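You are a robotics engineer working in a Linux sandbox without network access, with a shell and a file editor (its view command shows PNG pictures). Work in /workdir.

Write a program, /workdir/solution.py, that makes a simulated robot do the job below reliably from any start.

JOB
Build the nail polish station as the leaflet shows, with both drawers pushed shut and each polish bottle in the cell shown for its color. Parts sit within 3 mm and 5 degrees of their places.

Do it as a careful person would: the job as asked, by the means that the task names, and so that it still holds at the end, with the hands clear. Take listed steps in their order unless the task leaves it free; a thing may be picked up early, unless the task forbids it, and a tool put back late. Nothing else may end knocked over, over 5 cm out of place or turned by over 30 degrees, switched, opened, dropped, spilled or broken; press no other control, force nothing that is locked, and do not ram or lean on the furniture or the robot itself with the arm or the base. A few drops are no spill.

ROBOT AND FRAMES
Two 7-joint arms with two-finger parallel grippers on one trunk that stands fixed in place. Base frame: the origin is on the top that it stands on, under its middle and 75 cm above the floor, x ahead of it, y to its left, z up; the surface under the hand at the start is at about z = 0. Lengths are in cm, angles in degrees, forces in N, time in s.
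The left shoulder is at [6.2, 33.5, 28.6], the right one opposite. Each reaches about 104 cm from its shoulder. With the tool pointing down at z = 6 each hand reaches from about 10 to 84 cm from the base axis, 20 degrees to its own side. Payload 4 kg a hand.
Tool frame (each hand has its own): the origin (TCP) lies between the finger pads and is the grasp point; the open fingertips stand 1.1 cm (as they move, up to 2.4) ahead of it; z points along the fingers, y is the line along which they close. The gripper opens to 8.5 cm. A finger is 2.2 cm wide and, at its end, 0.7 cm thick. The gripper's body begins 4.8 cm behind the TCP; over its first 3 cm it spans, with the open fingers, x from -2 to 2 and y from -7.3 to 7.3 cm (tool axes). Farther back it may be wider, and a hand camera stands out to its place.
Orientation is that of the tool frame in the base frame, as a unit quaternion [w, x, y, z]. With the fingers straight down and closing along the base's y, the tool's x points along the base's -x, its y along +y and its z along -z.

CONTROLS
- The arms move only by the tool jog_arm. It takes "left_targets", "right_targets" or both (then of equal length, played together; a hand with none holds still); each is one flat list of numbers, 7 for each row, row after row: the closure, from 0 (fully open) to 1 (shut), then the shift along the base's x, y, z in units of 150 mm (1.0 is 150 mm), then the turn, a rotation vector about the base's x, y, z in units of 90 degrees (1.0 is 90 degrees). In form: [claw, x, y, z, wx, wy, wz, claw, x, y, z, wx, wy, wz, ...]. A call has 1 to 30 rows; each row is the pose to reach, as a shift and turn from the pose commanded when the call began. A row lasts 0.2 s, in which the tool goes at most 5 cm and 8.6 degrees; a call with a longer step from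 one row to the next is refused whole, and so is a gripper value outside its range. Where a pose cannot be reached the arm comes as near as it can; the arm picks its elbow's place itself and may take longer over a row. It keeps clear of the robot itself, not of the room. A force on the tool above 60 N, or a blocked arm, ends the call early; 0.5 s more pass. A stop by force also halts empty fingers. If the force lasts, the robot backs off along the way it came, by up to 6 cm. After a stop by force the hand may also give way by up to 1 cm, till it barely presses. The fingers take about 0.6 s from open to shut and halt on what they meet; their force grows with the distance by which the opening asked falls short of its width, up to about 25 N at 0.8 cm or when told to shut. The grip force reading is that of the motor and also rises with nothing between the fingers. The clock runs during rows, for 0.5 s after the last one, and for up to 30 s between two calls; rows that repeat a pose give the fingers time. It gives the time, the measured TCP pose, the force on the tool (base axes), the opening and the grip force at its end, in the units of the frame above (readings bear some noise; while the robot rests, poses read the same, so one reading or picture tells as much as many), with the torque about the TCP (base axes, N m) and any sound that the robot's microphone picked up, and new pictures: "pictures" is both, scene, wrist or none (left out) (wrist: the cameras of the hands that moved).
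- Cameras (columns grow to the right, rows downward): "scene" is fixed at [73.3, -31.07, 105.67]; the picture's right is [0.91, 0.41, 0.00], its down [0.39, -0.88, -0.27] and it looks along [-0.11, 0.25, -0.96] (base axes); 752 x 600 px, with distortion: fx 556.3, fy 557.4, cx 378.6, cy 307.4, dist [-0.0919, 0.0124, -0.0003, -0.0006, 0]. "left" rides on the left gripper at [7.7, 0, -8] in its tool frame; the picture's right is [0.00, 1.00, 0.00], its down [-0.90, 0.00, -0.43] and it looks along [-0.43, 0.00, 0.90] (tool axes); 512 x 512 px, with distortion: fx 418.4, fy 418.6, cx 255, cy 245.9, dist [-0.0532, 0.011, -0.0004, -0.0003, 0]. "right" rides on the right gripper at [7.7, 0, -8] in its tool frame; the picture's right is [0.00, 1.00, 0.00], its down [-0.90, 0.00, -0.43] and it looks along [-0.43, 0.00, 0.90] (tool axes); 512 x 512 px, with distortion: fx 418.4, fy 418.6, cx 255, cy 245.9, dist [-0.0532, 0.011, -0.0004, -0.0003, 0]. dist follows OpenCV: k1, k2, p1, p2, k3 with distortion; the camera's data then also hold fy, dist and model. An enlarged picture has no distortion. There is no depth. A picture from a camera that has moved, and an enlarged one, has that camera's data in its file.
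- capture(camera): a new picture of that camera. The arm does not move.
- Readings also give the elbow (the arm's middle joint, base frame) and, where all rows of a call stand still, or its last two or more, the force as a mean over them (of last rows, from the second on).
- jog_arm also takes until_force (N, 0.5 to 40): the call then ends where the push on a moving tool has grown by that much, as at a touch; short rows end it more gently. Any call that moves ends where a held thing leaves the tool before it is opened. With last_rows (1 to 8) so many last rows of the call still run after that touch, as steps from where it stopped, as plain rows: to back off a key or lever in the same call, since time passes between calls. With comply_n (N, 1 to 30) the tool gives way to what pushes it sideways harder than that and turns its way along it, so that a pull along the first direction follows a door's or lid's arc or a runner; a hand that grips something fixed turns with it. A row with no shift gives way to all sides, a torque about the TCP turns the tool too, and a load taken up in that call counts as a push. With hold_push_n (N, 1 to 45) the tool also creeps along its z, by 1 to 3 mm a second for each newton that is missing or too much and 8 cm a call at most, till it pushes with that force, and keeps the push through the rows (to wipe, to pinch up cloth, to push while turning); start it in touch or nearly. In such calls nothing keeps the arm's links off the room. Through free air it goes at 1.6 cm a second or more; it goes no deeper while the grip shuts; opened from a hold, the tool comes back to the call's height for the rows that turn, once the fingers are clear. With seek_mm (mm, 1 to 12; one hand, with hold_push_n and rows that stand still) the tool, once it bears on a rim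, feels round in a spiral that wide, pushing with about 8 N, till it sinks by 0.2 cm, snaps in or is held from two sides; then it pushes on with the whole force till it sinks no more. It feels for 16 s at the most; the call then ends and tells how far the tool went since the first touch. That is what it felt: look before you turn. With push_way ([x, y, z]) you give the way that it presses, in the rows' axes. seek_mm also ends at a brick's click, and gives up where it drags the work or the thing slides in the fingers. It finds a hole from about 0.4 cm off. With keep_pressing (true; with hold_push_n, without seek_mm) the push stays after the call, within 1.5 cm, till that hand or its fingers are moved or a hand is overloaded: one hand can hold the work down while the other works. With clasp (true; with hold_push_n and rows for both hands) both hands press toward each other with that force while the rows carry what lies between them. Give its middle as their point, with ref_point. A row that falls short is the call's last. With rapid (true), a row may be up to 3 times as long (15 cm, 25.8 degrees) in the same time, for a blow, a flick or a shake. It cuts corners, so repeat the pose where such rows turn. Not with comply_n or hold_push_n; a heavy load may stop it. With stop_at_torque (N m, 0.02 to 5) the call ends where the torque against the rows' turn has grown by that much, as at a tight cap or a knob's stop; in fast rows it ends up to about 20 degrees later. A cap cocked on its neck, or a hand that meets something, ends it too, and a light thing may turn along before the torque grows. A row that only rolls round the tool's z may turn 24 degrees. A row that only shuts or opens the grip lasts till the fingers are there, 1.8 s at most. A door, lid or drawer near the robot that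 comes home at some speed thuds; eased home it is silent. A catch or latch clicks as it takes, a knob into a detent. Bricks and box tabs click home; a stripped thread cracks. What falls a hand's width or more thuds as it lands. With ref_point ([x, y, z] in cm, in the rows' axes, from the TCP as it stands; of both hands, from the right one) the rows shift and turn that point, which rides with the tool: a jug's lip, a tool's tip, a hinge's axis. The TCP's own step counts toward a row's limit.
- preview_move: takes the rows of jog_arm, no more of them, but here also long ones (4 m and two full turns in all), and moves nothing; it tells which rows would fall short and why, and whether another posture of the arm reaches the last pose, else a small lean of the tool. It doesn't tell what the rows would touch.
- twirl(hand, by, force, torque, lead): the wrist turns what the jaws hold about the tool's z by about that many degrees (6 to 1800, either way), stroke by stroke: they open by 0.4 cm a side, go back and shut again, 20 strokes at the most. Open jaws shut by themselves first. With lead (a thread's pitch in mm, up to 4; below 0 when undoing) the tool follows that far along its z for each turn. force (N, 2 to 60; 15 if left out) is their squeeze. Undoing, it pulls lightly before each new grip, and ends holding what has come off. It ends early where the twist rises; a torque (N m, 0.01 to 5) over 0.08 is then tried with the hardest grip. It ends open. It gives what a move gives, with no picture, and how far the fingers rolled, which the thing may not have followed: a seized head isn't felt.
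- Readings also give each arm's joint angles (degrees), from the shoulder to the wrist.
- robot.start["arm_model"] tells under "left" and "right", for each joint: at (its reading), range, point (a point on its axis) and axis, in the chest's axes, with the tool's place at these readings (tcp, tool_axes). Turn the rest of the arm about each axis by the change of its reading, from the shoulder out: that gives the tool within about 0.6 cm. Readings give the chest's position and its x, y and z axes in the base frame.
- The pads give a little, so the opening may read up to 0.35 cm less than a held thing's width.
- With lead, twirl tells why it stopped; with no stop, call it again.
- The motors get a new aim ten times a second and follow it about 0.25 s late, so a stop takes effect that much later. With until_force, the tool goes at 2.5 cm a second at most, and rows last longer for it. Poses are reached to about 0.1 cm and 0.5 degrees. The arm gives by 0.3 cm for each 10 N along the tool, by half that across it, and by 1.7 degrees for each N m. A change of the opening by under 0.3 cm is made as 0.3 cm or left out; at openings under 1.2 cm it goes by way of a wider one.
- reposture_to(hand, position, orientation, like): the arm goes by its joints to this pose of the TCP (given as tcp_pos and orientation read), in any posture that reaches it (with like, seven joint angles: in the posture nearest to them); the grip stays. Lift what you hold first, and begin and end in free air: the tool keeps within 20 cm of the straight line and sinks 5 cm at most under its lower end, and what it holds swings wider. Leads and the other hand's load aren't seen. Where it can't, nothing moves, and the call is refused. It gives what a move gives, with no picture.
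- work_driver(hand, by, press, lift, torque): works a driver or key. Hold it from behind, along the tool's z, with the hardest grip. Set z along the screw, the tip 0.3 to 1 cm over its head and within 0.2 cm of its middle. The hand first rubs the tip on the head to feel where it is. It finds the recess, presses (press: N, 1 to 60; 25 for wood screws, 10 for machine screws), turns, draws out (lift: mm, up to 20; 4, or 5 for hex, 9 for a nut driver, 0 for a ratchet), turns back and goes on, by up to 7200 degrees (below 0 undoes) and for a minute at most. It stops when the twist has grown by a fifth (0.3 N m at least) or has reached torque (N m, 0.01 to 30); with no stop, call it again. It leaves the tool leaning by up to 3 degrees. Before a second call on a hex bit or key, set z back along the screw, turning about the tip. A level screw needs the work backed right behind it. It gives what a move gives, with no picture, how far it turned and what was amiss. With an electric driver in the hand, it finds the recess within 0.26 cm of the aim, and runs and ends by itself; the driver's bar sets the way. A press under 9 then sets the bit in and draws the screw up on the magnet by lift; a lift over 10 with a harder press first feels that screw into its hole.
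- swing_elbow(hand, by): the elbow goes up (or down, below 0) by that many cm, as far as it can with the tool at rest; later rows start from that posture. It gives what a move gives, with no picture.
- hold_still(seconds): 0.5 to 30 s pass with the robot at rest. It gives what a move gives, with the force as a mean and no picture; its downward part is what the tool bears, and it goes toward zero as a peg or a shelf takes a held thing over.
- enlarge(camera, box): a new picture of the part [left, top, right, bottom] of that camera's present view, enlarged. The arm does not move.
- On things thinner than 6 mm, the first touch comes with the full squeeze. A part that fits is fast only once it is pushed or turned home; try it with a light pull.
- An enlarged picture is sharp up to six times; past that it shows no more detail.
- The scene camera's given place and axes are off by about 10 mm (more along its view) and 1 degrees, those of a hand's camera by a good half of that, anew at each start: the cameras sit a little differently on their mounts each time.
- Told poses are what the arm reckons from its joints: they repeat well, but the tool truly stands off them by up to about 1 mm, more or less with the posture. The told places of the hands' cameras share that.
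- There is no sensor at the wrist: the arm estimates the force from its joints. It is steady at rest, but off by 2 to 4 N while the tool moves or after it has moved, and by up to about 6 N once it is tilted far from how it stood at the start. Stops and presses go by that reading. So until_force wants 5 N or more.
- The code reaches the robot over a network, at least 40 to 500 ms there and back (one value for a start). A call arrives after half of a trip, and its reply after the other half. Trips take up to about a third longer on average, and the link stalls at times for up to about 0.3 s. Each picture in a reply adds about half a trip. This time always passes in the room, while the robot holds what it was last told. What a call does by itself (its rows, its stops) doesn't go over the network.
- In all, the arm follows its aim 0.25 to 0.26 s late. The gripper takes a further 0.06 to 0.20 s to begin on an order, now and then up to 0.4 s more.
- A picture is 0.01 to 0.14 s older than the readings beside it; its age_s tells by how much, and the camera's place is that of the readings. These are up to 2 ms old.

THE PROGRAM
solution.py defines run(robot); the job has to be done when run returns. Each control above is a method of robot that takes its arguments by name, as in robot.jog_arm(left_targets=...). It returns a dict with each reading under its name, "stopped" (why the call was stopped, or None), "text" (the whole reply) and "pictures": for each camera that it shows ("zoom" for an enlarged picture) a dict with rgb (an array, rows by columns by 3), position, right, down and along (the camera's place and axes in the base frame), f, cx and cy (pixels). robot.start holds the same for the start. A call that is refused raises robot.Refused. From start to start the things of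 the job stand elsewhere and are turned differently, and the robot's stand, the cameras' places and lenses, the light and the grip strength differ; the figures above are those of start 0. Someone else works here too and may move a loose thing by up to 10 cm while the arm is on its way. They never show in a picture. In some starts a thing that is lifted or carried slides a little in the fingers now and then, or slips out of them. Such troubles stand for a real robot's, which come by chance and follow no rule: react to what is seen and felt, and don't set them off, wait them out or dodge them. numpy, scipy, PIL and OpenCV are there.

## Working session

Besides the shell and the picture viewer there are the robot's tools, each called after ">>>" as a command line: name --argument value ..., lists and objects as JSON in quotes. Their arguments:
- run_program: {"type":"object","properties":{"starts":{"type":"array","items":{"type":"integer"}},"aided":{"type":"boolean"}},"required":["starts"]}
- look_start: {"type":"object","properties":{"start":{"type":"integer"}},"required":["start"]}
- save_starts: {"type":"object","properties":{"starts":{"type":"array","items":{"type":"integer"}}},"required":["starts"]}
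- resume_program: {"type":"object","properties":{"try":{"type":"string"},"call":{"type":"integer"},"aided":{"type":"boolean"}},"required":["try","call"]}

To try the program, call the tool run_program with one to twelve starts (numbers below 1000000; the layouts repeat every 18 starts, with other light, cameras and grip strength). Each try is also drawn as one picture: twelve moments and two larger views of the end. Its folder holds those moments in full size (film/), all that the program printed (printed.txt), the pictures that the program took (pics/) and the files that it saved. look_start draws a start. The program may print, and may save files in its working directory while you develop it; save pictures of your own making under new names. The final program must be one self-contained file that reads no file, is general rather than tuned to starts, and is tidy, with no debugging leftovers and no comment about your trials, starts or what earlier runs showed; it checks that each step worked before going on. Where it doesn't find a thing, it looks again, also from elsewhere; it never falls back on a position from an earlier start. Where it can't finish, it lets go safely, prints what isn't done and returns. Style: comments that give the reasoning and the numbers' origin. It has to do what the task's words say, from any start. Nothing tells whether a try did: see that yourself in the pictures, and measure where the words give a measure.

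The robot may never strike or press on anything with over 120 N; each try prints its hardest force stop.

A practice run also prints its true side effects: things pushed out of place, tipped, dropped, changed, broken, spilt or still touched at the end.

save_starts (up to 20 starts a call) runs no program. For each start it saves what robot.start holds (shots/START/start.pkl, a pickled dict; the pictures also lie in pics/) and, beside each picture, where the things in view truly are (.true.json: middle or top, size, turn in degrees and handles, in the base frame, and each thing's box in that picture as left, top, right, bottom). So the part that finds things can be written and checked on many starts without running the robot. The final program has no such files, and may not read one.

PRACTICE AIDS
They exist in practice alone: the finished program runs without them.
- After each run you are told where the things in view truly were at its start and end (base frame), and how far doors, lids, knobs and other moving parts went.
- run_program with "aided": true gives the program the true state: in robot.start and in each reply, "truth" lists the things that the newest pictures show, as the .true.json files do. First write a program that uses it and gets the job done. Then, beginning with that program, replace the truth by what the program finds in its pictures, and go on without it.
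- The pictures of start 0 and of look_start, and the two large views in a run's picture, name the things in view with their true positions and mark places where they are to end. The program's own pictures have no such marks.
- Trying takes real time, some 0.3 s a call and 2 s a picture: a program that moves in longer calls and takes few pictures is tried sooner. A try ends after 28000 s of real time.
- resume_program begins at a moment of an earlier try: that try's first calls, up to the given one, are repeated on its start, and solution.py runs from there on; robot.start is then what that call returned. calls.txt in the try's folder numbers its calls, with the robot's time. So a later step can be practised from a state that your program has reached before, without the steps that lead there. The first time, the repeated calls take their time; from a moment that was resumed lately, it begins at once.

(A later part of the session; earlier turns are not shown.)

```bash
cd /workdir; cat src/e_room.py src/f_look.py src/g_find.py
```

```text
# --------------------------------------------------------------------------
# Keeping clear: of the things on the table, and of the other arm.
# --------------------------------------------------------------------------

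class Trouble(Exception):
    """A step didn't go as planned. The message says how."""


class NoGrip(Trouble):
    """A thing can't be moved as things stand."""


@functools.lru_cache
def hand_points(gap, spacing):
    """Points on the hand, and the extra room that each wants: the body more than the fingers."""
    points = np.r_[box_points(finger_boxes(gap), spacing), box_points(HAND_BOXES, 2.5 * spacing)]
    return points, np.interp(points[:, 2], (-9, -3), (0.6, 0.0))


class Body:
    """An arm with its hand and load, in one posture or in a row of them, as points with radii."""

    def __init__(self, hand, joints, tools=None, gap=None, load=None):
        joints = np.atleast_2d(joints)
        self.tools = hand.chain.forward(joints)[0] if tools is None else np.reshape(tools, (-1, 4, 4))
        self.links = hand.chain.spheres(joints)
        self.gap = round(hand.gap if gap is None else gap, 1)
        self.load = load    # (shape, its pose in the tool frame)

    def points(self, spacing, first_link=0):
        own, radii = hand_points(self.gap, spacing)
        if self.load:
            carried = apply(self.load[1], box_points(self.load[0].boxes, 1.5 * spacing))
            own, radii = np.r_[own, carried], np.r_[radii, np.zeros(len(carried))]
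        placed = own @ self.tools[:, :3, :3].transpose(0, 2, 1) + self.tools[:, None, :3, 3]
        links = self.links[:, first_link:]
        radii = np.r_[radii, np.full(links.shape[1], LINK_RADIUS + 1)]
        return np.concatenate([placed, links], axis=1).reshape(-1, 3), np.tile(radii, len(links))

    def from_things(self, things, spacing=0.6):
        """The least room to the table and to the things, in cm; anything over 4 counts as 4."""
        points, radii = self.points(spacing, first_link=10)     # from near the elbow: the shoulder stays put
        least = min(4.0, (points[:, 2] - radii).min())
        for thing in things:
            near = np.linalg.norm(points - thing.middle, axis=1) < thing.radius + radii + least
            if near.any():
                least = min(least, (box_distance(points[near], thing.pose, thing.shape.boxes) - radii[near]).min())
        return least

    def from_body(self, other):
        (mine, my_radii), (theirs, their_radii) = self.points(4.0), other.points(4.0)
        return (cdist(mine, theirs) - my_radii[:, None] - their_radii).min()


ARMS_APART = 3.0    # cm between the two arms' models; the robot stops an arm that comes too near
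SPARE = 4.0         # degrees to keep from a joint's limit


class Room:
    """The things on the table and the two hands, which it moves about without touching anything."""

    def __init__(self, robot):
        self.link = Link(robot)
        self.hands = [Hand(self.link, name) for name in ('left', 'right')]
        post = Shape([[around(0, 11), around(0, 11), (0, 32)]])
        self.things = [Thing('mast', Shape([[around(0, 13), around(0, 13), (0, 110)]]), np.eye(4))]
        self.things += [Thing('arm foot', post, shift(*hand.chain.shoulder[:2])) for hand in self.hands]

    def other(self, hand):
        return self.hands[hand is self.hands[0]]

    def body(self, hand, joints=None, tools=None):
        """The arm as it is now, or with its present opening and load in other postures."""
        load = hand.held and (hand.held.shape, hand.in_hand)
        return Body(hand, hand.joints if joints is None else joints, tools, load=load)

    def standing(self, *but):
        """The things that no hand holds."""
        return [thing for thing in self.things
                if thing not in but and all(hand.held is not thing for hand in self.hands)]

    def route(self, hand, target):
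        """A clear way to target: straight up, over by the joints, straight down. None if there is none."""
        here, things, other = hand.tool, self.standing(), self.body(self.other(hand))
        (last,), (spare,) = hand.chain.solve(target)
        if spare < 0:
            return None

        def leg(low, joints, height):
            """The top of the climb from a pose, drawn in toward the shoulder as reach demands."""
            if height <= low[2, 3]:
                return low, joints
            inward = unit(hand.chain.shoulder[:2] - low[:2, 3])
            for drawn in (0, 6, 12, -8):
                poses = between(low, shift(*drawn * inward, height - low[2, 3]) @ low, 2.5)
                path, spares = hand.chain.solve(poses, joints)
                body = self.body(hand, path[1:], poses[1:])
                if spares[1:].min() > 0 and body.from_things(things, 1.2) > 0.3 and body.from_body(other) > 1:
                    return poses[-1], path[-1]
            return None, None

        for height in (0, 14, 20, 26, 33, 40, 48):
            (out, first), (over, second) = leg(here, hand.joints, height), leg(target, last, height)
            if out is None or over is None:
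                continue
            count = int(np.abs(second - first).max() / 3) + 2
            path = first + np.linspace(0, 1, count)[:, None] * (second - first)
            body = self.body(hand, path)
            if body.from_body(other) > 1.5 and body.from_things(things, 1.5) > 2.0:
                return out, over, first, second
        return None

    def travel(self, hand, target):
        """Take the hand to a pose in free air. The other arm makes way if it has to."""
        way = self.route(hand, target)
        other = self.other(hand)
        if way is None and not other.held and not self.parked(other):
            self.park(other)
            way = self.route(hand, target)
        if way is None:
            raise Trouble(f'there is no clear way for the {hand.name} hand')
        out, over, first, second = way
        stopped = None
        if apart(hand.tool, out)[0] > 0.5:
            stopped = hand.line(out)
        # In pieces of 60 degrees at the shoulder, the arc stays within what one call allows.
        postures = np.linspace(first, second, int(abs(second[0] - first[0]) / 60) + 2)[1:]
        try:
            for pose, joints in zip([*hand.chain.forward(postures)[0][:-1], over], postures):
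                stopped = stopped or hand.swing(pose, joints)
        except self.link.robot.Refused as refusal:
            stopped = str(refusal)
        if not stopped and apart(over, target)[0] > 0.1:
            stopped = hand.line(target)
        if stopped:
            raise Trouble(f'the {hand.name} arm was stopped: {stopped}')

    @staticmethod
    def rest(hand):
        """Beside its own shoulder, where the arm hides nothing of the table from the scene camera."""
        return shift(26, 46 * hand.side, 38) @ turn('z', 180) @ DOWN

    def parked(self, hand):
        return apart(hand.tool, self.rest(hand))[0] < 3

    def park(self, hand):
        if not self.parked(hand):
            self.travel(hand, self.rest(hand))


# --------------------------------------------------------------------------
# Aiming the cameras.
# --------------------------------------------------------------------------

def camera_on(point, azimuth, elevation, distance, roll=0):
    """The tool pose whose camera looks down at point, heading along azimuth."""
    camera = (turn('z', azimuth) @ turn('y', elevation - 90) @ turn('z', roll)
              @ turn('y', 25.46) @ DOWN @ CAMERA)
    # The point is to show a little above the picture's middle, clear of the fingers.
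    camera[:3, 3] = point - distance * camera[:3, :3] @ unit((0, -0.1, 1))
    return camera @ inverse(CAMERA)


def frame_on(view, points):
    """The square of a view's pixels that holds the points, for an enlarged picture."""
    pixels = np.clip(view.project(points), 0, view.size)
    low, high = pixels.min(axis=0), pixels.max(axis=0)
    side = np.clip(1.15 * (high - low).max() + 16, view.size.min() / 5, view.size.min())
    corner = np.clip((low + high - side) / 2, 0, view.size - side)
    return [*corner, *(corner + side)]


class Looker(Room):
    """A room with cameras: the scene camera (hand None), and one on each hand."""

    def __init__(self, robot):
        super().__init__(robot)
        self.scene_mount = Estimate(np.eye(4), (1, 1, 2, 1, 1, 1))
        self.scene_cast = np.ones(3)
        mounts = {'scene': self.scene_mount, **{hand.name: hand.mount for hand in self.hands}}
        self.lenses = {name: View(robot.start['pictures'][name], mount) for name, mount in mounts.items()}

    def picture(self, hand=None, box=None):
        """A picture that knows where the robot itself is in the way."""
        if hand:
            view = hand.picture(box)
        else:
            mount = Estimate(self.scene_mount.pose, (0.3, 0.3, 0.3, 0.15, 0.15, 0.3))
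            view = self.link.picture('scene', mount, self.scene_cast, box)
        for arm in self.hands:
            view.blockers.append((arm.tool, finger_boxes(round(arm.gap, 1))))
            if arm is not hand:
                links = arm.chain.spheres(arm.joints)[0]
                view.blockers += [(arm.tool, HAND_BOXES),
                                  (np.eye(4), np.stack([links - LINK_RADIUS, links + LINK_RADIUS], axis=1))]
        return view

    def close_up(self, hand, points):
        """A picture of the points, enlarged where that gains anything."""
        lens = self.lenses[hand.name if hand else 'scene']
        if hand:
            lens.told = hand.tool @ CAMERA
        box = frame_on(lens, points)
        return self.picture(hand, box if box[2] - box[0] < 0.8 * lens.size.min() else None)

    def viewpoints(self, hand, points, elevations, distances, busy=(), merit=None, ignore=()):
        """Tool poses from which the hand's camera sees the points, the best first.

        busy are postures that the other arm will take meanwhile; the last of them blocks the view.
        merit rates a camera's place beyond what it sees of the points.
        """
        centre = (points.min(axis=0) + points.max(axis=0)) / 2
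        poses = [camera_on(centre, azimuth, elevation, distance, roll) for azimuth in range(0, 360, 20)
                 for elevation in elevations for distance in distances for roll in (0, 90, 180, 270)]
        ray = apply(inverse(hand.tool @ CAMERA), centre)
        if ray[2] < max(distances) + 5 and np.all(np.abs(ray[:2] / ray[2] + (0, 0.1)) < 0.2):
            poses.append(hand.tool)     # it may do to stay
        joints, spare = hand.chain.solve(poses)
        screens = [(thing.pose, thing.shape.boxes) for thing in self.standing(*ignore)
                   if np.linalg.norm(thing.middle - centre) < thing.radius + max(distances)]
        screens += [(body.tools[-1], np.r_[finger_boxes(body.gap), HAND_BOXES]) for body in busy[-1:]]
        scores, seen = np.full(len(poses), -np.inf), {}
        for i in np.flatnonzero(spare > SPARE):
            eye = (poses[i] @ CAMERA)[:3, 3]
            place = tuple(np.round(eye / 4))
            if place not in seen:
                seen[place] = 1 - np.any([hidden(points, eye, *screen) for screen in screens], axis=0).mean()
            way = np.abs(joints[i] - hand.joints).max()
            scores[i] = (seen[place] + (merit(eye) if merit else 0) + min(spare[i], 20) / 200
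                         - way / 1000 + 0.1 * (way < 3))
        for i in np.argsort(-scores)[:np.isfinite(scores).sum()]:
            body = self.body(hand, joints[i], poses[i])
            if (all(body.from_body(other) > ARMS_APART for other in busy)
                    and body.from_things(self.standing(), 1.5) > 3):
                yield poses[i]

    def go_and_see(self, hand, viewpoints):
        """Take the hand to the first of the viewpoints that it has a way to. False if there is none."""
        for pose in itertools.islice(viewpoints, 6):
            if apart(hand.tool, pose)[0] < 0.5:
                return True
            if self.route(hand, pose):
                self.travel(hand, pose)
                return True
        return False


# --------------------------------------------------------------------------
# Finding things anywhere in a picture.
# --------------------------------------------------------------------------

def sweep(view, shape, heights, cell, lift=0.0, count=6):
    """The upright poses, lift above the table, at which the shape's level edges fit best.

    The picture is laid flat at each of the edges' heights and turned step by step. The edges
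    then run along rows and columns, and a correlation scores all places at once.
    """
    half = int(65 / cell)
    grid = np.stack(np.meshgrid(*[np.arange(-half, half + 1) * cell] * 2), axis=-1)
    size = int(np.abs(shape.points[:, :2]).max() / cell) + 1
    best = []
    for yaw in np.arange(0, 90, 3):
        frame = shift(47, 0, lift) @ turn('z', yaw)
        scores = np.zeros((4,) + grid.shape[:2], np.float32)
        for height in heights:
            pixels = view.project(apply(frame, np.dstack([grid, np.full(grid.shape[:2], height)])))
            flat = np.log(view.colours(pixels) + 8)
            steps = [np.roll(flat, -1, axis) - np.roll(flat, 1, axis) for axis in (1, 0)]
            seen = view.inside(pixels, 3)
            rise = [np.tanh(step.mean(axis=2) / 0.2) * seen for step in steps]
            change = [np.tanh(np.linalg.norm(step, axis=2) / 0.4) * seen for step in steps]
            level = (np.abs(shape.along[:, 2]) < 0.9) & (np.abs(shape.points[:, 2] - height) < cell)
            for quarter in range(4):
                spin = turn('z', 90 * quarter)
                spots = np.round(apply(spin, shape.points[level])[:, 1::-1] / cell).astype(int) + size
                outward, polarity = apply(spin, shape.outward[level]).round(), shape.polarity[level]
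                # An edge of known sense scores by its sign; any other by running the right way.
                for channel, weights in ((rise[0], -outward[:, 0] * polarity), (rise[1], -outward[:, 1] * polarity),
                                         (change[0] - change[1], np.where(outward[:, 0], 1, -1) * (polarity == 0))):
                    if np.any(weights):
                        kernel = np.zeros((2 * size + 1,) * 2, np.float32)
                        np.add.at(kernel, tuple(spots.T), weights)
                        scores[quarter] += cv2.filter2D(channel, -1, kernel, borderType=cv2.BORDER_CONSTANT)
        for quarter, score in enumerate(scores):
            for _ in range(3):
                _, peak, _, (column, row) = cv2.minMaxLoc(score)
                best.append((peak, frame @ shift(*grid[row, column]) @ turn('z', 90 * quarter)))
                cv2.circle(score, (column, row), int(4 / cell), 0, -1)
    poses = []
    for _, pose in sorted(best, key=lambda entry: -entry[0]):
        if len(poses) < count and all(np.any(np.array(apart(pose, kept)) > (3, 20)) for kept in poses):
            poses.append(pose)
    return poses


def colour_cast(view):
    """Gains that make white things white. The table, a pale green, is the greenest large area."""
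    logs = np.log(view.smooth + 4)
    green = logs[..., 1] - (logs[..., 0] + logs[..., 2]) / 2
    table = np.median(view.smooth[green > np.percentile(green, 85)], axis=0)
    return table[1] / table * (0.98, 1.0, 0.93)


# Range of hue and least saturation, measured on the bottles in dim and in overexposed pictures.
# Bamboo has orange's hue or nearly, but is paler.
COLOURS = {'red': (348, 370, 0.42), 'orange': (13, 30, 0.57), 'yellow': (41, 68, 0.42), 'green': (85, 150, 0.27),
           'teal': (160, 200, 0.33), 'blue': (205, 238, 0.36), 'purple': (243, 284, 0.24), 'pink': (287, 346, 0.16)}


def coloured(view, colour):
    """A mask of the pixels that have the colour."""
    # The cameras flatten what is nearly too bright, which would turn orange yellow and pink purple.
    bright = view.smooth + 1.2 * np.maximum(view.smooth - 220, 0)
    hue, saturation, value = cv2.split(cv2.cvtColor(np.float32(bright * view.cast), cv2.COLOR_RGB2HSV))
    low, high, least = COLOURS[colour]
    return ((hue - low) % 360 < high - low) & (saturation > least) & (value > 40)


def cover(view, things):
    """A mask of the pixels that lie within the outlines of the things' boxes."""
    mask = np.zeros(view.rgb.shape[:2], np.uint8)
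    for thing in things:
        corners = apply(thing.pose, box_points(thing.shape.boxes, 100))
        if np.all(apply(inverse(view.pose), corners)[:, 2] > 1):
            cv2.fillConvexPoly(mask, cv2.convexHull(view.project(corners).astype(np.int32)), 1)
    return mask > 0


BOTTLE_RADIUS = 1.7


def lying(x, y, floor, heading):
    """The pose of a bottle that lies with its flask at (x, y), the cap toward heading."""
    return shift(x, y, floor + BOTTLE_RADIUS) @ turn('z', heading) @ turn('y', 90) @ shift(0, 0, -2)


def spot_bottle(view, colour, floor_at, allowed):
    """The standing and the lying pose that overlap a patch of the colour best, as (share, pose)."""
    per_cm = view.focal[0] * max(-view.pose[2, 2], 0.5) / (view.pose[2, 3] - 2.5)
    scale = min(1.0, 9 / per_cm)    # 9 pixels to the cm are enough
    per_cm *= scale
    patches = cv2.resize(np.float32(coloured(view, colour) & allowed), None, fx=scale, fy=scale,
                         interpolation=cv2.INTER_AREA)
    # Closing fills the holes that lettering and highlights leave.
    patches = cv2.morphologyEx(patches, cv2.MORPH_CLOSE, np.ones((2 * int(0.4 * per_cm) + 1,) * 2))
    peaks = cv2.blur(patches, (int(2.5 * per_cm),) * 2) - cv2.blur(patches, (int(9 * per_cm),) * 2)
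    border, play, best = int(9 * per_cm), int(2.5 * per_cm), [(0.0, None)] * 2
    patches = cv2.copyMakeBorder(patches, *[border] * 4, cv2.BORDER_CONSTANT)
    for _ in range(4):
        _, peak, _, (column, row) = cv2.minMaxLoc(peaks)
        if peak < 0.15:
            break
        cv2.circle(peaks, (column, row), int(4 * per_cm), 0, -1)
        pixel = (np.array([column, row]) + 0.5) / scale - 0.5
        x, y, _ = view.on_plane(pixel, 2.5)
        floor, window = floor_at(x, y), patches[row:row + 2 * border, column:column + 2 * border]
        for pose in [shift(x, y, floor)] + [lying(x, y, floor, heading) for heading in range(0, 360, 15)]:
            inside = np.zeros((2 * (border - play),) * 2, np.float32)
            for _, pixels in BOTTLE.hulls(view, inverse(view.pose) @ pose):
                cv2.fillConvexPoly(inside, np.int32(16 * ((pixels - pixel) * scale + border - play)), 1, shift=4)
            _, shared, _, spot = cv2.minMaxLoc(cv2.matchTemplate(window, inside, cv2.TM_CCORR))
            overlap = shared / (inside.sum() + window.sum() - shared)
            kind = int(lean_of(pose) > 45)
            if overlap > best[kind][0]:
                moved = view.on_plane(pixel + np.subtract(spot, play) / scale, 2.5) - (x, y, 2.5)
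                best[kind] = overlap, shift(*moved) @ pose
    return best
```

```bash
cd /workdir; cat src/h_survey.py src/i_plan.py
```

```text
# --------------------------------------------------------------------------
# What is where on the table.
# --------------------------------------------------------------------------

FLAT = (1, 1, 0.1, 0.3, 0.3, 3)     # spreads of a pose that is roughly known and lies flat
LOOSE = (1, 1, 0.6, 4, 4, 4)        # of one that may also lean on the edge of the mat
STANDING, LYING = (0.5, 0.5, 0.3, 1, 1, 0.1), (0.3, 0.5, 0.5, 10, 2, 0.1)      # of a bottle


class Surveyor(Looker):
    """Finds the things, and finds them again when they have moved."""

    def survey(self):
        """Find everything, and how each camera really sits."""
        for hand in self.hands:     # nothing on the table is known yet: go over all of it
            hand.line(raised(hand.tool, max(40 - hand.tool[2, 3], 0)))
        self.clear_view()
        view = self.picture()
        self.scene_cast = view.cast = colour_cast(view)
        self.find_leaflet(view)
        self.base = self.add('base', BASE)
        self.locate(self.base)
        for hand in self.hands:
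            self.calibrate(hand)
            self.park(hand)

        # The base, now well known, places the scene camera; rack and mat give its tilt and scale.
        view = self.picture()
        self.find_rack(view)
        seen = Thing('base', BASE, self.base.pose)
        search([view], seen, moves(x=(4, 0.25), y=(4, 0.25), rz=(3, 1.5)), 0.25)
        correction = self.base.pose @ inverse(seen.pose)
        self.scene_mount.pose = inverse(view.told) @ correction @ view.pose
        views = [view] + [self.close_up(None, thing.corners) for thing in (self.base, self.rack)]
        for each in views:
            each.mount = self.scene_mount
        for thing in (self.rack, self.mat, self.leaflet):
            thing.believe(correction @ thing.pose, (2, 2, 0.05, 0.1, 0.1, 3))
        fit([(each, thing) for each in views for thing in (self.base, self.rack, self.mat)],
            [self.scene_mount, self.rack, self.mat], self.things, (1, 0.6, 0.4, 0.25, 0.15, 0.1))
        self.fit_leaflet(view)
        self.find_basket(view)
        self.tray = self.add('tray', TRAY)
        self.drawers = [self.add('drawer', DRAWER) for _ in range(2)]
        self.bottles = {colour: self.add(f'{colour} bottle', BOTTLE) for colour in COLOURS}
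        for thing in self.loose():
            self.find_in(view, None, thing) or self.locate(thing)

    def add(self, name, shape, pose=NOWHERE):
        self.things.append(Thing(name, shape, pose))
        return self.things[-1]

    def loose(self):
        return [thing for thing in self.standing() if thing.shape in (TRAY, DRAWER, BOTTLE) and not thing.holder]

    def floor_at(self, x, y):
        """The height of what a thing at that place stands on."""
        heights = [thing.shape.size[2] for thing in self.things if thing.shape in (RACK, MAT, BASE)
                   and box_distance((x, y, 0.5), thing.pose, thing.shape.boxes) < 0]
        return max(heights, default=0.0)

    def clear_view(self):
        for hand in self.hands:
            self.park(hand)

    def calibrate(self, hand):
        """Find how the camera sits on its mount, from views of the base from four sides."""
        base = self.base
        for _ in range(3):
            centre, views, places = apply(base.pose, (0, 0, BASE_TOP)), [], []
            heading = np.degrees(np.arctan2(*(centre - hand.chain.shoulder)[1::-1]))
            # From one elevation alone, a twist of the camera would look like a turn of the base.
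            for side, elevation in ((50, 45), (130, 90), (230, 90), (310, 45)):
                poses = (camera_on(centre, heading + side + aside, elevation + steeper, 30)
                         for steeper in (0, 15) for aside in (0, 25, -25))
                if self.go_and_see(hand, poses):
                    views.append(self.picture(hand))
                    views[-1].mount = hand.mount
                    seen = Thing('base', BASE, base.pose)
                    search(views[-1:], seen, moves(x=(4, 0.25), y=(4, 0.25), rz=(4, 2)), 0.4)
                    places.append(step_between(base.pose, seen.pose))
            if len(views) > 2:
                # The mount's error points another way in each view, so it drops out of the mean.
                base.believe(levelled(stepped(base.pose, np.mean(places, axis=0)), 0), FLAT)
                hand.mount.believe(np.eye(4), hand.mount.spread)
                fit([(view, base) for view in views], [base, hand.mount],
                    reaches=(1.5, 1, 0.6, 0.4, 0.25, 0.15, 0.08, 0.06))
                TRACE('calibrate', base, views, to_vector(hand.mount.pose), to_vector(base.pose), base.doubt, [support(view, base, within=0.12)[0] for view in views])  # DEV
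                if min(support(view, base, within=0.12)[0] for view in views) > 0.7:
                    hand.cast = np.median([colour_cast(view) for view in views], axis=0)
                    return
            self.locate(base)
        raise Trouble(f'the {hand.name} camera gets no clear view of the base')

    def find_leaflet(self, view):
        """Of the outlines that would suit the leaflet, its own is the one around all the print."""
        grey = view.smooth.mean(axis=2)
        ground = cv2.morphologyEx(grey, cv2.MORPH_CLOSE, np.ones((7, 7)))
        ink = np.float32((grey < 0.85 * ground) & (ground > np.percentile(grey, 70)))
        poses, printed = sweep(view, LEAFLET, range(1, 26, 4), 1.0, count=40), []
        for pose in poses:
            outline = cv2.convexHull(view.project(apply(pose, LEAFLET.points)).astype(np.int32))
            printed.append(np.sum(ink * cv2.fillConvexPoly(np.zeros_like(ink), outline, 1)))
        self.leaflet = self.add('leaflet', LEAFLET, poses[np.argmax(np.array(printed) > 0.85 * max(printed))])
        self.fit_leaflet(view)

    def fit_leaflet(self, view):
        self.leaflet.believe(levelled(self.leaflet.pose, 0), (2, 2, 0.2, 2, 0.3, 3))
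        fit([(view, self.leaflet)], [self.leaflet], reaches=(1.5, 1, 0.6, 0.4))

    def find_rack(self, view):
        """Rack and mat are dark slabs of about one size. The rack is the one with the flat parts."""
        self.rack = self.add('rack', RACK)
        self.plates = [self.add(name, shape) for name, shape, _ in RACKED]
        for plate, (_, _, seat) in zip(self.plates, RACKED):
            plate.sit_in(self.rack, seat)
        slabs, tried = sweep(view, MAT, [0.8], 0.7, 0.2, count=4), []
        for pose in slabs:
            self.rack.believe(levelled(pose, 0), FLAT)
            search([view], self.rack, moves(x=(1.5, 0.25), y=(2, 0.25), rz=(3, 1)), 0.25, self.things)
            fit([(view, self.rack)], [self.rack], self.things)
            tried.append((support(view, self.rack, self.things)[0], self.rack.pose))
        share, self.rack.pose = max(tried, key=lambda entry: entry[0])
        TRACE('rack', self.rack, [view], [entry[0] for entry in tried])  # DEV
        mats = [pose for pose in slabs if apart(pose, self.rack.pose)[0] > 20]
        if share < 0.55 or not mats:
            raise Trouble('the rack with the flat parts and the mat are not to be seen')
        self.mat = self.add('mat', MAT, levelled(mats[0], 0))
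        fit([(view, self.mat)], [self.mat], reaches=(1, 0.6, 0.4))

    def find_basket(self, view):
        """The basket is white like much else, but the towel in it is the one large orange patch."""
        _, _, sizes, centres = cv2.connectedComponentsWithStats(np.uint8(coloured(view, 'orange')))
        if len(sizes) > 1 and sizes[1:, cv2.CC_STAT_AREA].max() > 1200:     # about 40 square cm
            x, y, _ = view.on_plane(centres[1 + sizes[1:, cv2.CC_STAT_AREA].argmax()], 5.0)
            self.add('basket', BASKET, shift(x, y) @ turn('z', yaw_of(self.rack.pose)))

    def locate(self, thing):
        """Find a thing wherever it is: by the scene camera, else by the hands' from all over the table."""
        self.clear_view()
        last, thing.pose = thing.middle, NOWHERE
        if self.find_in(self.picture(), None, thing):
            return
        spots = [np.array((x, y, 0.0)) for x in (25, 50, 75) for y in (-45, -15, 15, 45)]
        for spot in sorted(spots, key=lambda spot: np.linalg.norm(spot - last)):
            hand = self.hands[int(spot[1] < 0)]
            if self.go_and_see(hand, self.viewpoints(hand, spot[None], (60, 80), (45,))):
                if self.find_in(self.picture(hand), hand, thing):
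                    return
            self.park(hand)
        raise Trouble(f'the {thing.name} is nowhere to be seen')

    def find_in(self, view, hand, thing):
        """Look for the thing all over a view that the camera still has. Returns whether it is there."""
        if thing.shape is BOTTLE:
            found = self.find_bottle(view, thing)
            if found:
                found = self.find_bottle(self.close_up(hand, box_about(thing.middle, 6)), thing)
        else:
            found, top = False, thing.shape.size[2]
            for pose in sweep(view, thing.shape, [top], 0.3, 0.0 if thing.shape is BASE else 0.5):
                thing.pose = pose
                # One like it, or anything else that is known to be there, rules the place out.
                if all(box_distance(apply(pose, (0, 0, top / 2)), other.pose, other.shape.boxes) > 0
                       and apart(pose, other.pose)[0] > 5 for other in self.standing(thing)
                       if other.shape not in (MAT, RACK, BOTTLE)):
                    views = [self.close_up(hand, box_about(thing.middle, thing.radius))]
                    if found := self.settle(views, thing, 1.0):
                        break
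            if found and thing.shape is DRAWER:
                self.face_knob(views[-1], thing)
        if not found:
            thing.pose = NOWHERE
        return found

    def find_bottle(self, view, bottle, within=None):
        """Find a bottle by its colour, if asked only near where it was. Returns whether it is there."""
        allowed = ~cover(view, [thing for thing in self.things if thing.shape in (LEAFLET, BASKET)])
        if within:
            allowed &= cover(view, [Thing('', Shape([[around(0, 2 * within)] * 3]), shift(*bottle.middle))])
        # Seen from aside, a standing bottle covers much the same patch as a lying one: the edges decide.
        best, others = (0.0, bottle.pose), self.standing(bottle)
        for overlap, pose in spot_bottle(view, bottle.name.split()[0], self.floor_at, allowed):
            if overlap > 0.35 and np.linalg.norm(pose[:2, 3] - (40, 0)) < 75:
                bottle.believe(pose, STANDING if lean_of(pose) < 45 else LYING)
                fit([(view, bottle)], [bottle], others, (0.5, 0.3, 0.2, 0.12, 0.08))
                score = overlap + support(view, bottle, others)[0]
                TRACE('bottle', bottle, [], lean_of(pose), overlap, score - overlap)  # DEV
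                best = max(best, (score, bottle.pose), key=lambda entry: entry[0])
        bottle.pose = best[1]
        return best[0] > 0

    def settle(self, views, thing, within):
        """Fit a thing that rests within some cm of where it is thought. Returns whether it does."""
        others, before = self.standing(), thing.pose
        search(views, thing, moves(x=(within, 0.15), y=(within, 0.15), rz=(4, 2)), 0.2, others)
        if thing.shape in (BASE, RACK):     # their free height takes up the error in the camera's own
            thing.believe(levelled(thing.pose, 0), (1, 1, 3, 0.3, 0.3, 3))
        else:
            thing.believe(thing.pose, LOOSE)
        fit([(view, thing) for view in views], [thing], others, (0.4, 0.4, 0.25, 0.15, 0.08, 0.06))
        share, count = support(views[-1], thing, others, 0.1)
        TRACE('settle', thing, views, share, count)  # DEV
        if thing.shape in (BASE, RACK):
            thing.pose = levelled(thing.pose, 0)
        if share > 0.6 and count > 30:
            return True
        thing.pose = before
        return False

    @staticmethod
    def face_knob(view, drawer):
        """A drawer's rim is the same both ways round; its brass knob tells the front."""
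        def brass(pose):
            red, green, blue = (view.colours(view.project(apply(pose, box_about((0, -5.9, 2.0), 0.4, 5))))
                                * view.cast + 10).T
            # Greener than bamboo, which may stand right beside it.
            return np.mean((green > 1.35 * blue) & (red > green) & (red < 1.35 * green))
        TRACE('knob', drawer, [view], brass(drawer.pose), brass(drawer.pose @ turn('z', 180)))  # DEV
        drawer.pose = max(drawer.pose, drawer.pose @ turn('z', 180), key=brass)


# --------------------------------------------------------------------------
# Choosing a hand and a grip that work both where a thing is and where it has to go.
# --------------------------------------------------------------------------

class Grip:
    """A way to hold a thing, given by the pose of the shut fingertips in the thing's frame."""

    def __init__(self, tips, width, cost):
        self.tool = backed(tips, fingertip(width))
        self.width, self.cost = width, cost
        self.opening = width + 1.6      # 8 mm a side: several times the cameras' error


def wall_grips(spots, width, tilts):
    """Grips from above on a wall along the x of each (pose, cost) spot, with the camera to either side.

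    Flat pads leave one freedom, the tilt along the wall. It lends reach and gets around tall things.
    """
    return [Grip(pose @ turn('y', tilt) @ turn('z', flip) @ DOWN, width, cost + abs(tilt) / 30)
            for pose, cost in spots for tilt in tilts for flip in (0, 180)]


def plate_grips(shape, places, bite):
    _, thickness, height = shape.size
    return wall_grips([(shift(x, 0, height - bite), abs(x) / 5) for x in places], thickness, range(-36, 37, 12))


GRIPS = {
    SHORT_PANEL: plate_grips(SHORT_PANEL, (0, -2, 2), 2.4),
    LONG_PANEL: plate_grips(LONG_PANEL, (0, -2.6, 2.6, -5, 5), 2.4),
    # The dividers are held between their crossings, where the fingers have a cell to go into.
    LONG_DIVIDER: plate_grips(LONG_DIVIDER, (-2.1, 2.1, -5.6, 5.6), 1.3),
    SHORT_DIVIDER: plate_grips(SHORT_DIVIDER, (-2.1, 2.1), 1.7),
    MIRROR: plate_grips(MIRROR, (0, -2.5, 2.5), 2.6),
    TRAY: (wall_grips([(shift(0, 4.425, 1.7), 0)], 2.85, range(-24, 25, 12))
           + wall_grips([(shift(0, -5.425, 1.7), 1.5)], 0.85, range(-24, 25, 12))),
    # Near its front, a drawer can be slid in half way before the hand comes up against the tray.
    DRAWER: (wall_grips([(shift(x, -2.9, 1.5) @ turn('z', 90), 0) for x in (-3.8, 3.8)], 0.4, range(-24, 25, 12))
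             + wall_grips([(shift(x, -4.8, 1.5), 1.0) for x in (-2.2, 2.2)], 0.4, range(-24, 25, 12))),
    # A bottle is held by its cap. The steep tilts take a lying one so that it can be stood up.
    BOTTLE: ([Grip(shift(0, 0, 4.9) @ turn('y', tilt) @ DOWN, 1.45, abs(tilt) / 30) for tilt in (0, -15, 15)]
             + [Grip(shift(0, 0, 5.7) @ turn('y', tilt) @ DOWN @ shift(0, 0, 0.75), 1.45, abs(tilt) / 30)
                for tilt in (-30, 30, -40, 40, -50, 50, -60, 60)]
             + [Grip(shift(0, 0, 5.7) @ turn('y', tilt) @ DOWN @ shift(0, 0, 0.5), 1.45, 3.5) for tilt in (-75, 75, -90, 90)]
             + [Grip(shift(0, 0, 2.0) @ turn('y', tilt) @ DOWN @ shift(0, 0, 0.7), 3.4, 3.0)
                for tilt in (-90, 90, -110, 110, -130, 130)]),
}

HOVER = 9.0     # how far back along its fingers the hand stops to look, and how high it lifts
RETREAT = 7.0   # how far it draws back after letting go


def twins(shape, pose):
    """The poses that look just like the one given."""
    step = 15 if shape is BOTTLE else 360 if shape in (TRAY, DRAWER) else 180
    return np.array([pose @ turn('z', spin) for spin in range(0, 360, step)])


class Plan:
    """hand takes the thing, which lies at start, with grip, along ways[way]; place is the arm doing so."""

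    def __init__(self, hand, grip, start, way, pick, place, cost):
        self.hand, self.grip, self.start, self.way = hand, grip, start, way
        self.pick, self.place, self.cost = pick, place, cost


class Planner(Surveyor):
    """Weighs the ways to move a thing by reach, by the tool's lean and by the room they leave."""

    @staticmethod
    def postures(hand, tools):
        """Joint angles and costs for an array of short runs of tool poses; inf where out of reach."""
        runs = tools.reshape(-1, *tools.shape[-3:])
        joints, costs = np.zeros(runs.shape[:2] + (7,)), np.full(len(runs), np.inf)
        lean = np.degrees(np.arccos(np.clip(-runs[:, 0, 2, 2], -1, 1)))
        wrists = runs[:, 0, :3, 3] - hand.chain.wrist_back * runs[:, 0, :3, 2]
        worth = (lean < 63) & (np.linalg.norm(wrists - hand.chain.shoulder, axis=1) < 80)
        if worth.any():
            solved, spare = hand.chain.solve(runs[worth])
            joints[worth] = solved.reshape(-1, runs.shape[1], 7)
            spare = spare.reshape(-1, runs.shape[1]).min(axis=1)
            smooth = np.ptp(joints[worth], axis=1).max(axis=1) < 60     # no joint wraps round on the way
            costs[worth] = np.where(smooth & (spare > SPARE), np.maximum(22 - spare, 0) / 12 + lean[worth] / 60, np.inf)
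        return joints.reshape(*tools.shape[:-2], 7), costs.reshape(tools.shape[:-3])

    @staticmethod
    def roomiest(hand, tools, joints, costs, gap, things, limit):
        """Of the runs, the (cost, index, body) that is cheapest once lack of room is added to its cost."""
        best = (limit, None, None)
        for i in np.argsort(costs)[:40]:
            if costs[i] >= best[0]:
                break
            body = Body(hand, joints[i], tools[i], gap)
            room = body.from_things(things)
            cost = costs[i] + 5 * max(0.7 - room, 0)
            if room > 0.15 and cost < best[0]:
                best = (cost, i, body)
        return best

    def plan(self, thing, ways, without=()):
        """The best Plan to take the thing along one of the ways (rows of its poses), or None."""
        others, starts = self.standing(thing, *without), twins(thing.shape, thing.pose)
        loose = [other for other in others if other.shape not in (RACK, MAT) and not self.in_station(other)]
        outline = box_points(thing.shape.boxes, 0.8)
        blocked = [np.inf if any(box_distance(apply(pose, outline), other.pose, other.shape.boxes).min() < 0.4
                                 for pose in way for other in loose
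                                 if np.linalg.norm(other.middle - pose[:3, 3]) < other.radius + 2 * thing.radius)
                   else 0.0 for way in ways]
        options = []
        for hand in self.hands:
            grasps = starts @ np.array([grip.tool for grip in GRIPS[thing.shape]])[:, None]
            picks = np.stack([raised(grasps, HOVER), raised(grasps, HOVER / 3), backed(grasps, HOVER),
                              backed(grasps, HOVER / 3), grasps], axis=2)
            joints, costs = self.postures(hand, picks)
            costs += np.abs(joints[:, :, -1] - hand.joints).max(axis=2) / 600      # short swings save time
            options += [(grip.cost + pick[2].min(), hand, grip, pick)
                        for grip, *pick in zip(GRIPS[thing.shape], picks, joints, costs)]
        best, limit = None, np.inf if min(blocked) == 0 else 0.0
        for least, hand, grip, pick in sorted(options, key=lambda option: option[0]):
            if least >= limit:
                break
            first, start, taking = self.roomiest(hand, *pick, grip.opening, others, limit - grip.cost)
            if taking:
                tools = ways @ grip.tool
                tools = np.concatenate([backed(tools[:, -1:], RETREAT), backed(tools[:, -1:], RETREAT / 3), tools], axis=1)
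                joints, costs = self.postures(hand, tools)
                costs += blocked + np.abs(joints[:, -1] - pick[1][start, -1]).max(axis=1) / 400
                second, way, placing = self.roomiest(hand, tools, joints, costs, grip.opening, others,
                                                     limit - grip.cost - first)
                if placing:
                    limit = grip.cost + first + second
                    best = Plan(hand, grip, starts[start], way, taking, placing, limit)
        return best

    def in_station(self, thing):
        return thing is self.base or thing.holder is not None and self.in_station(thing.holder)
```

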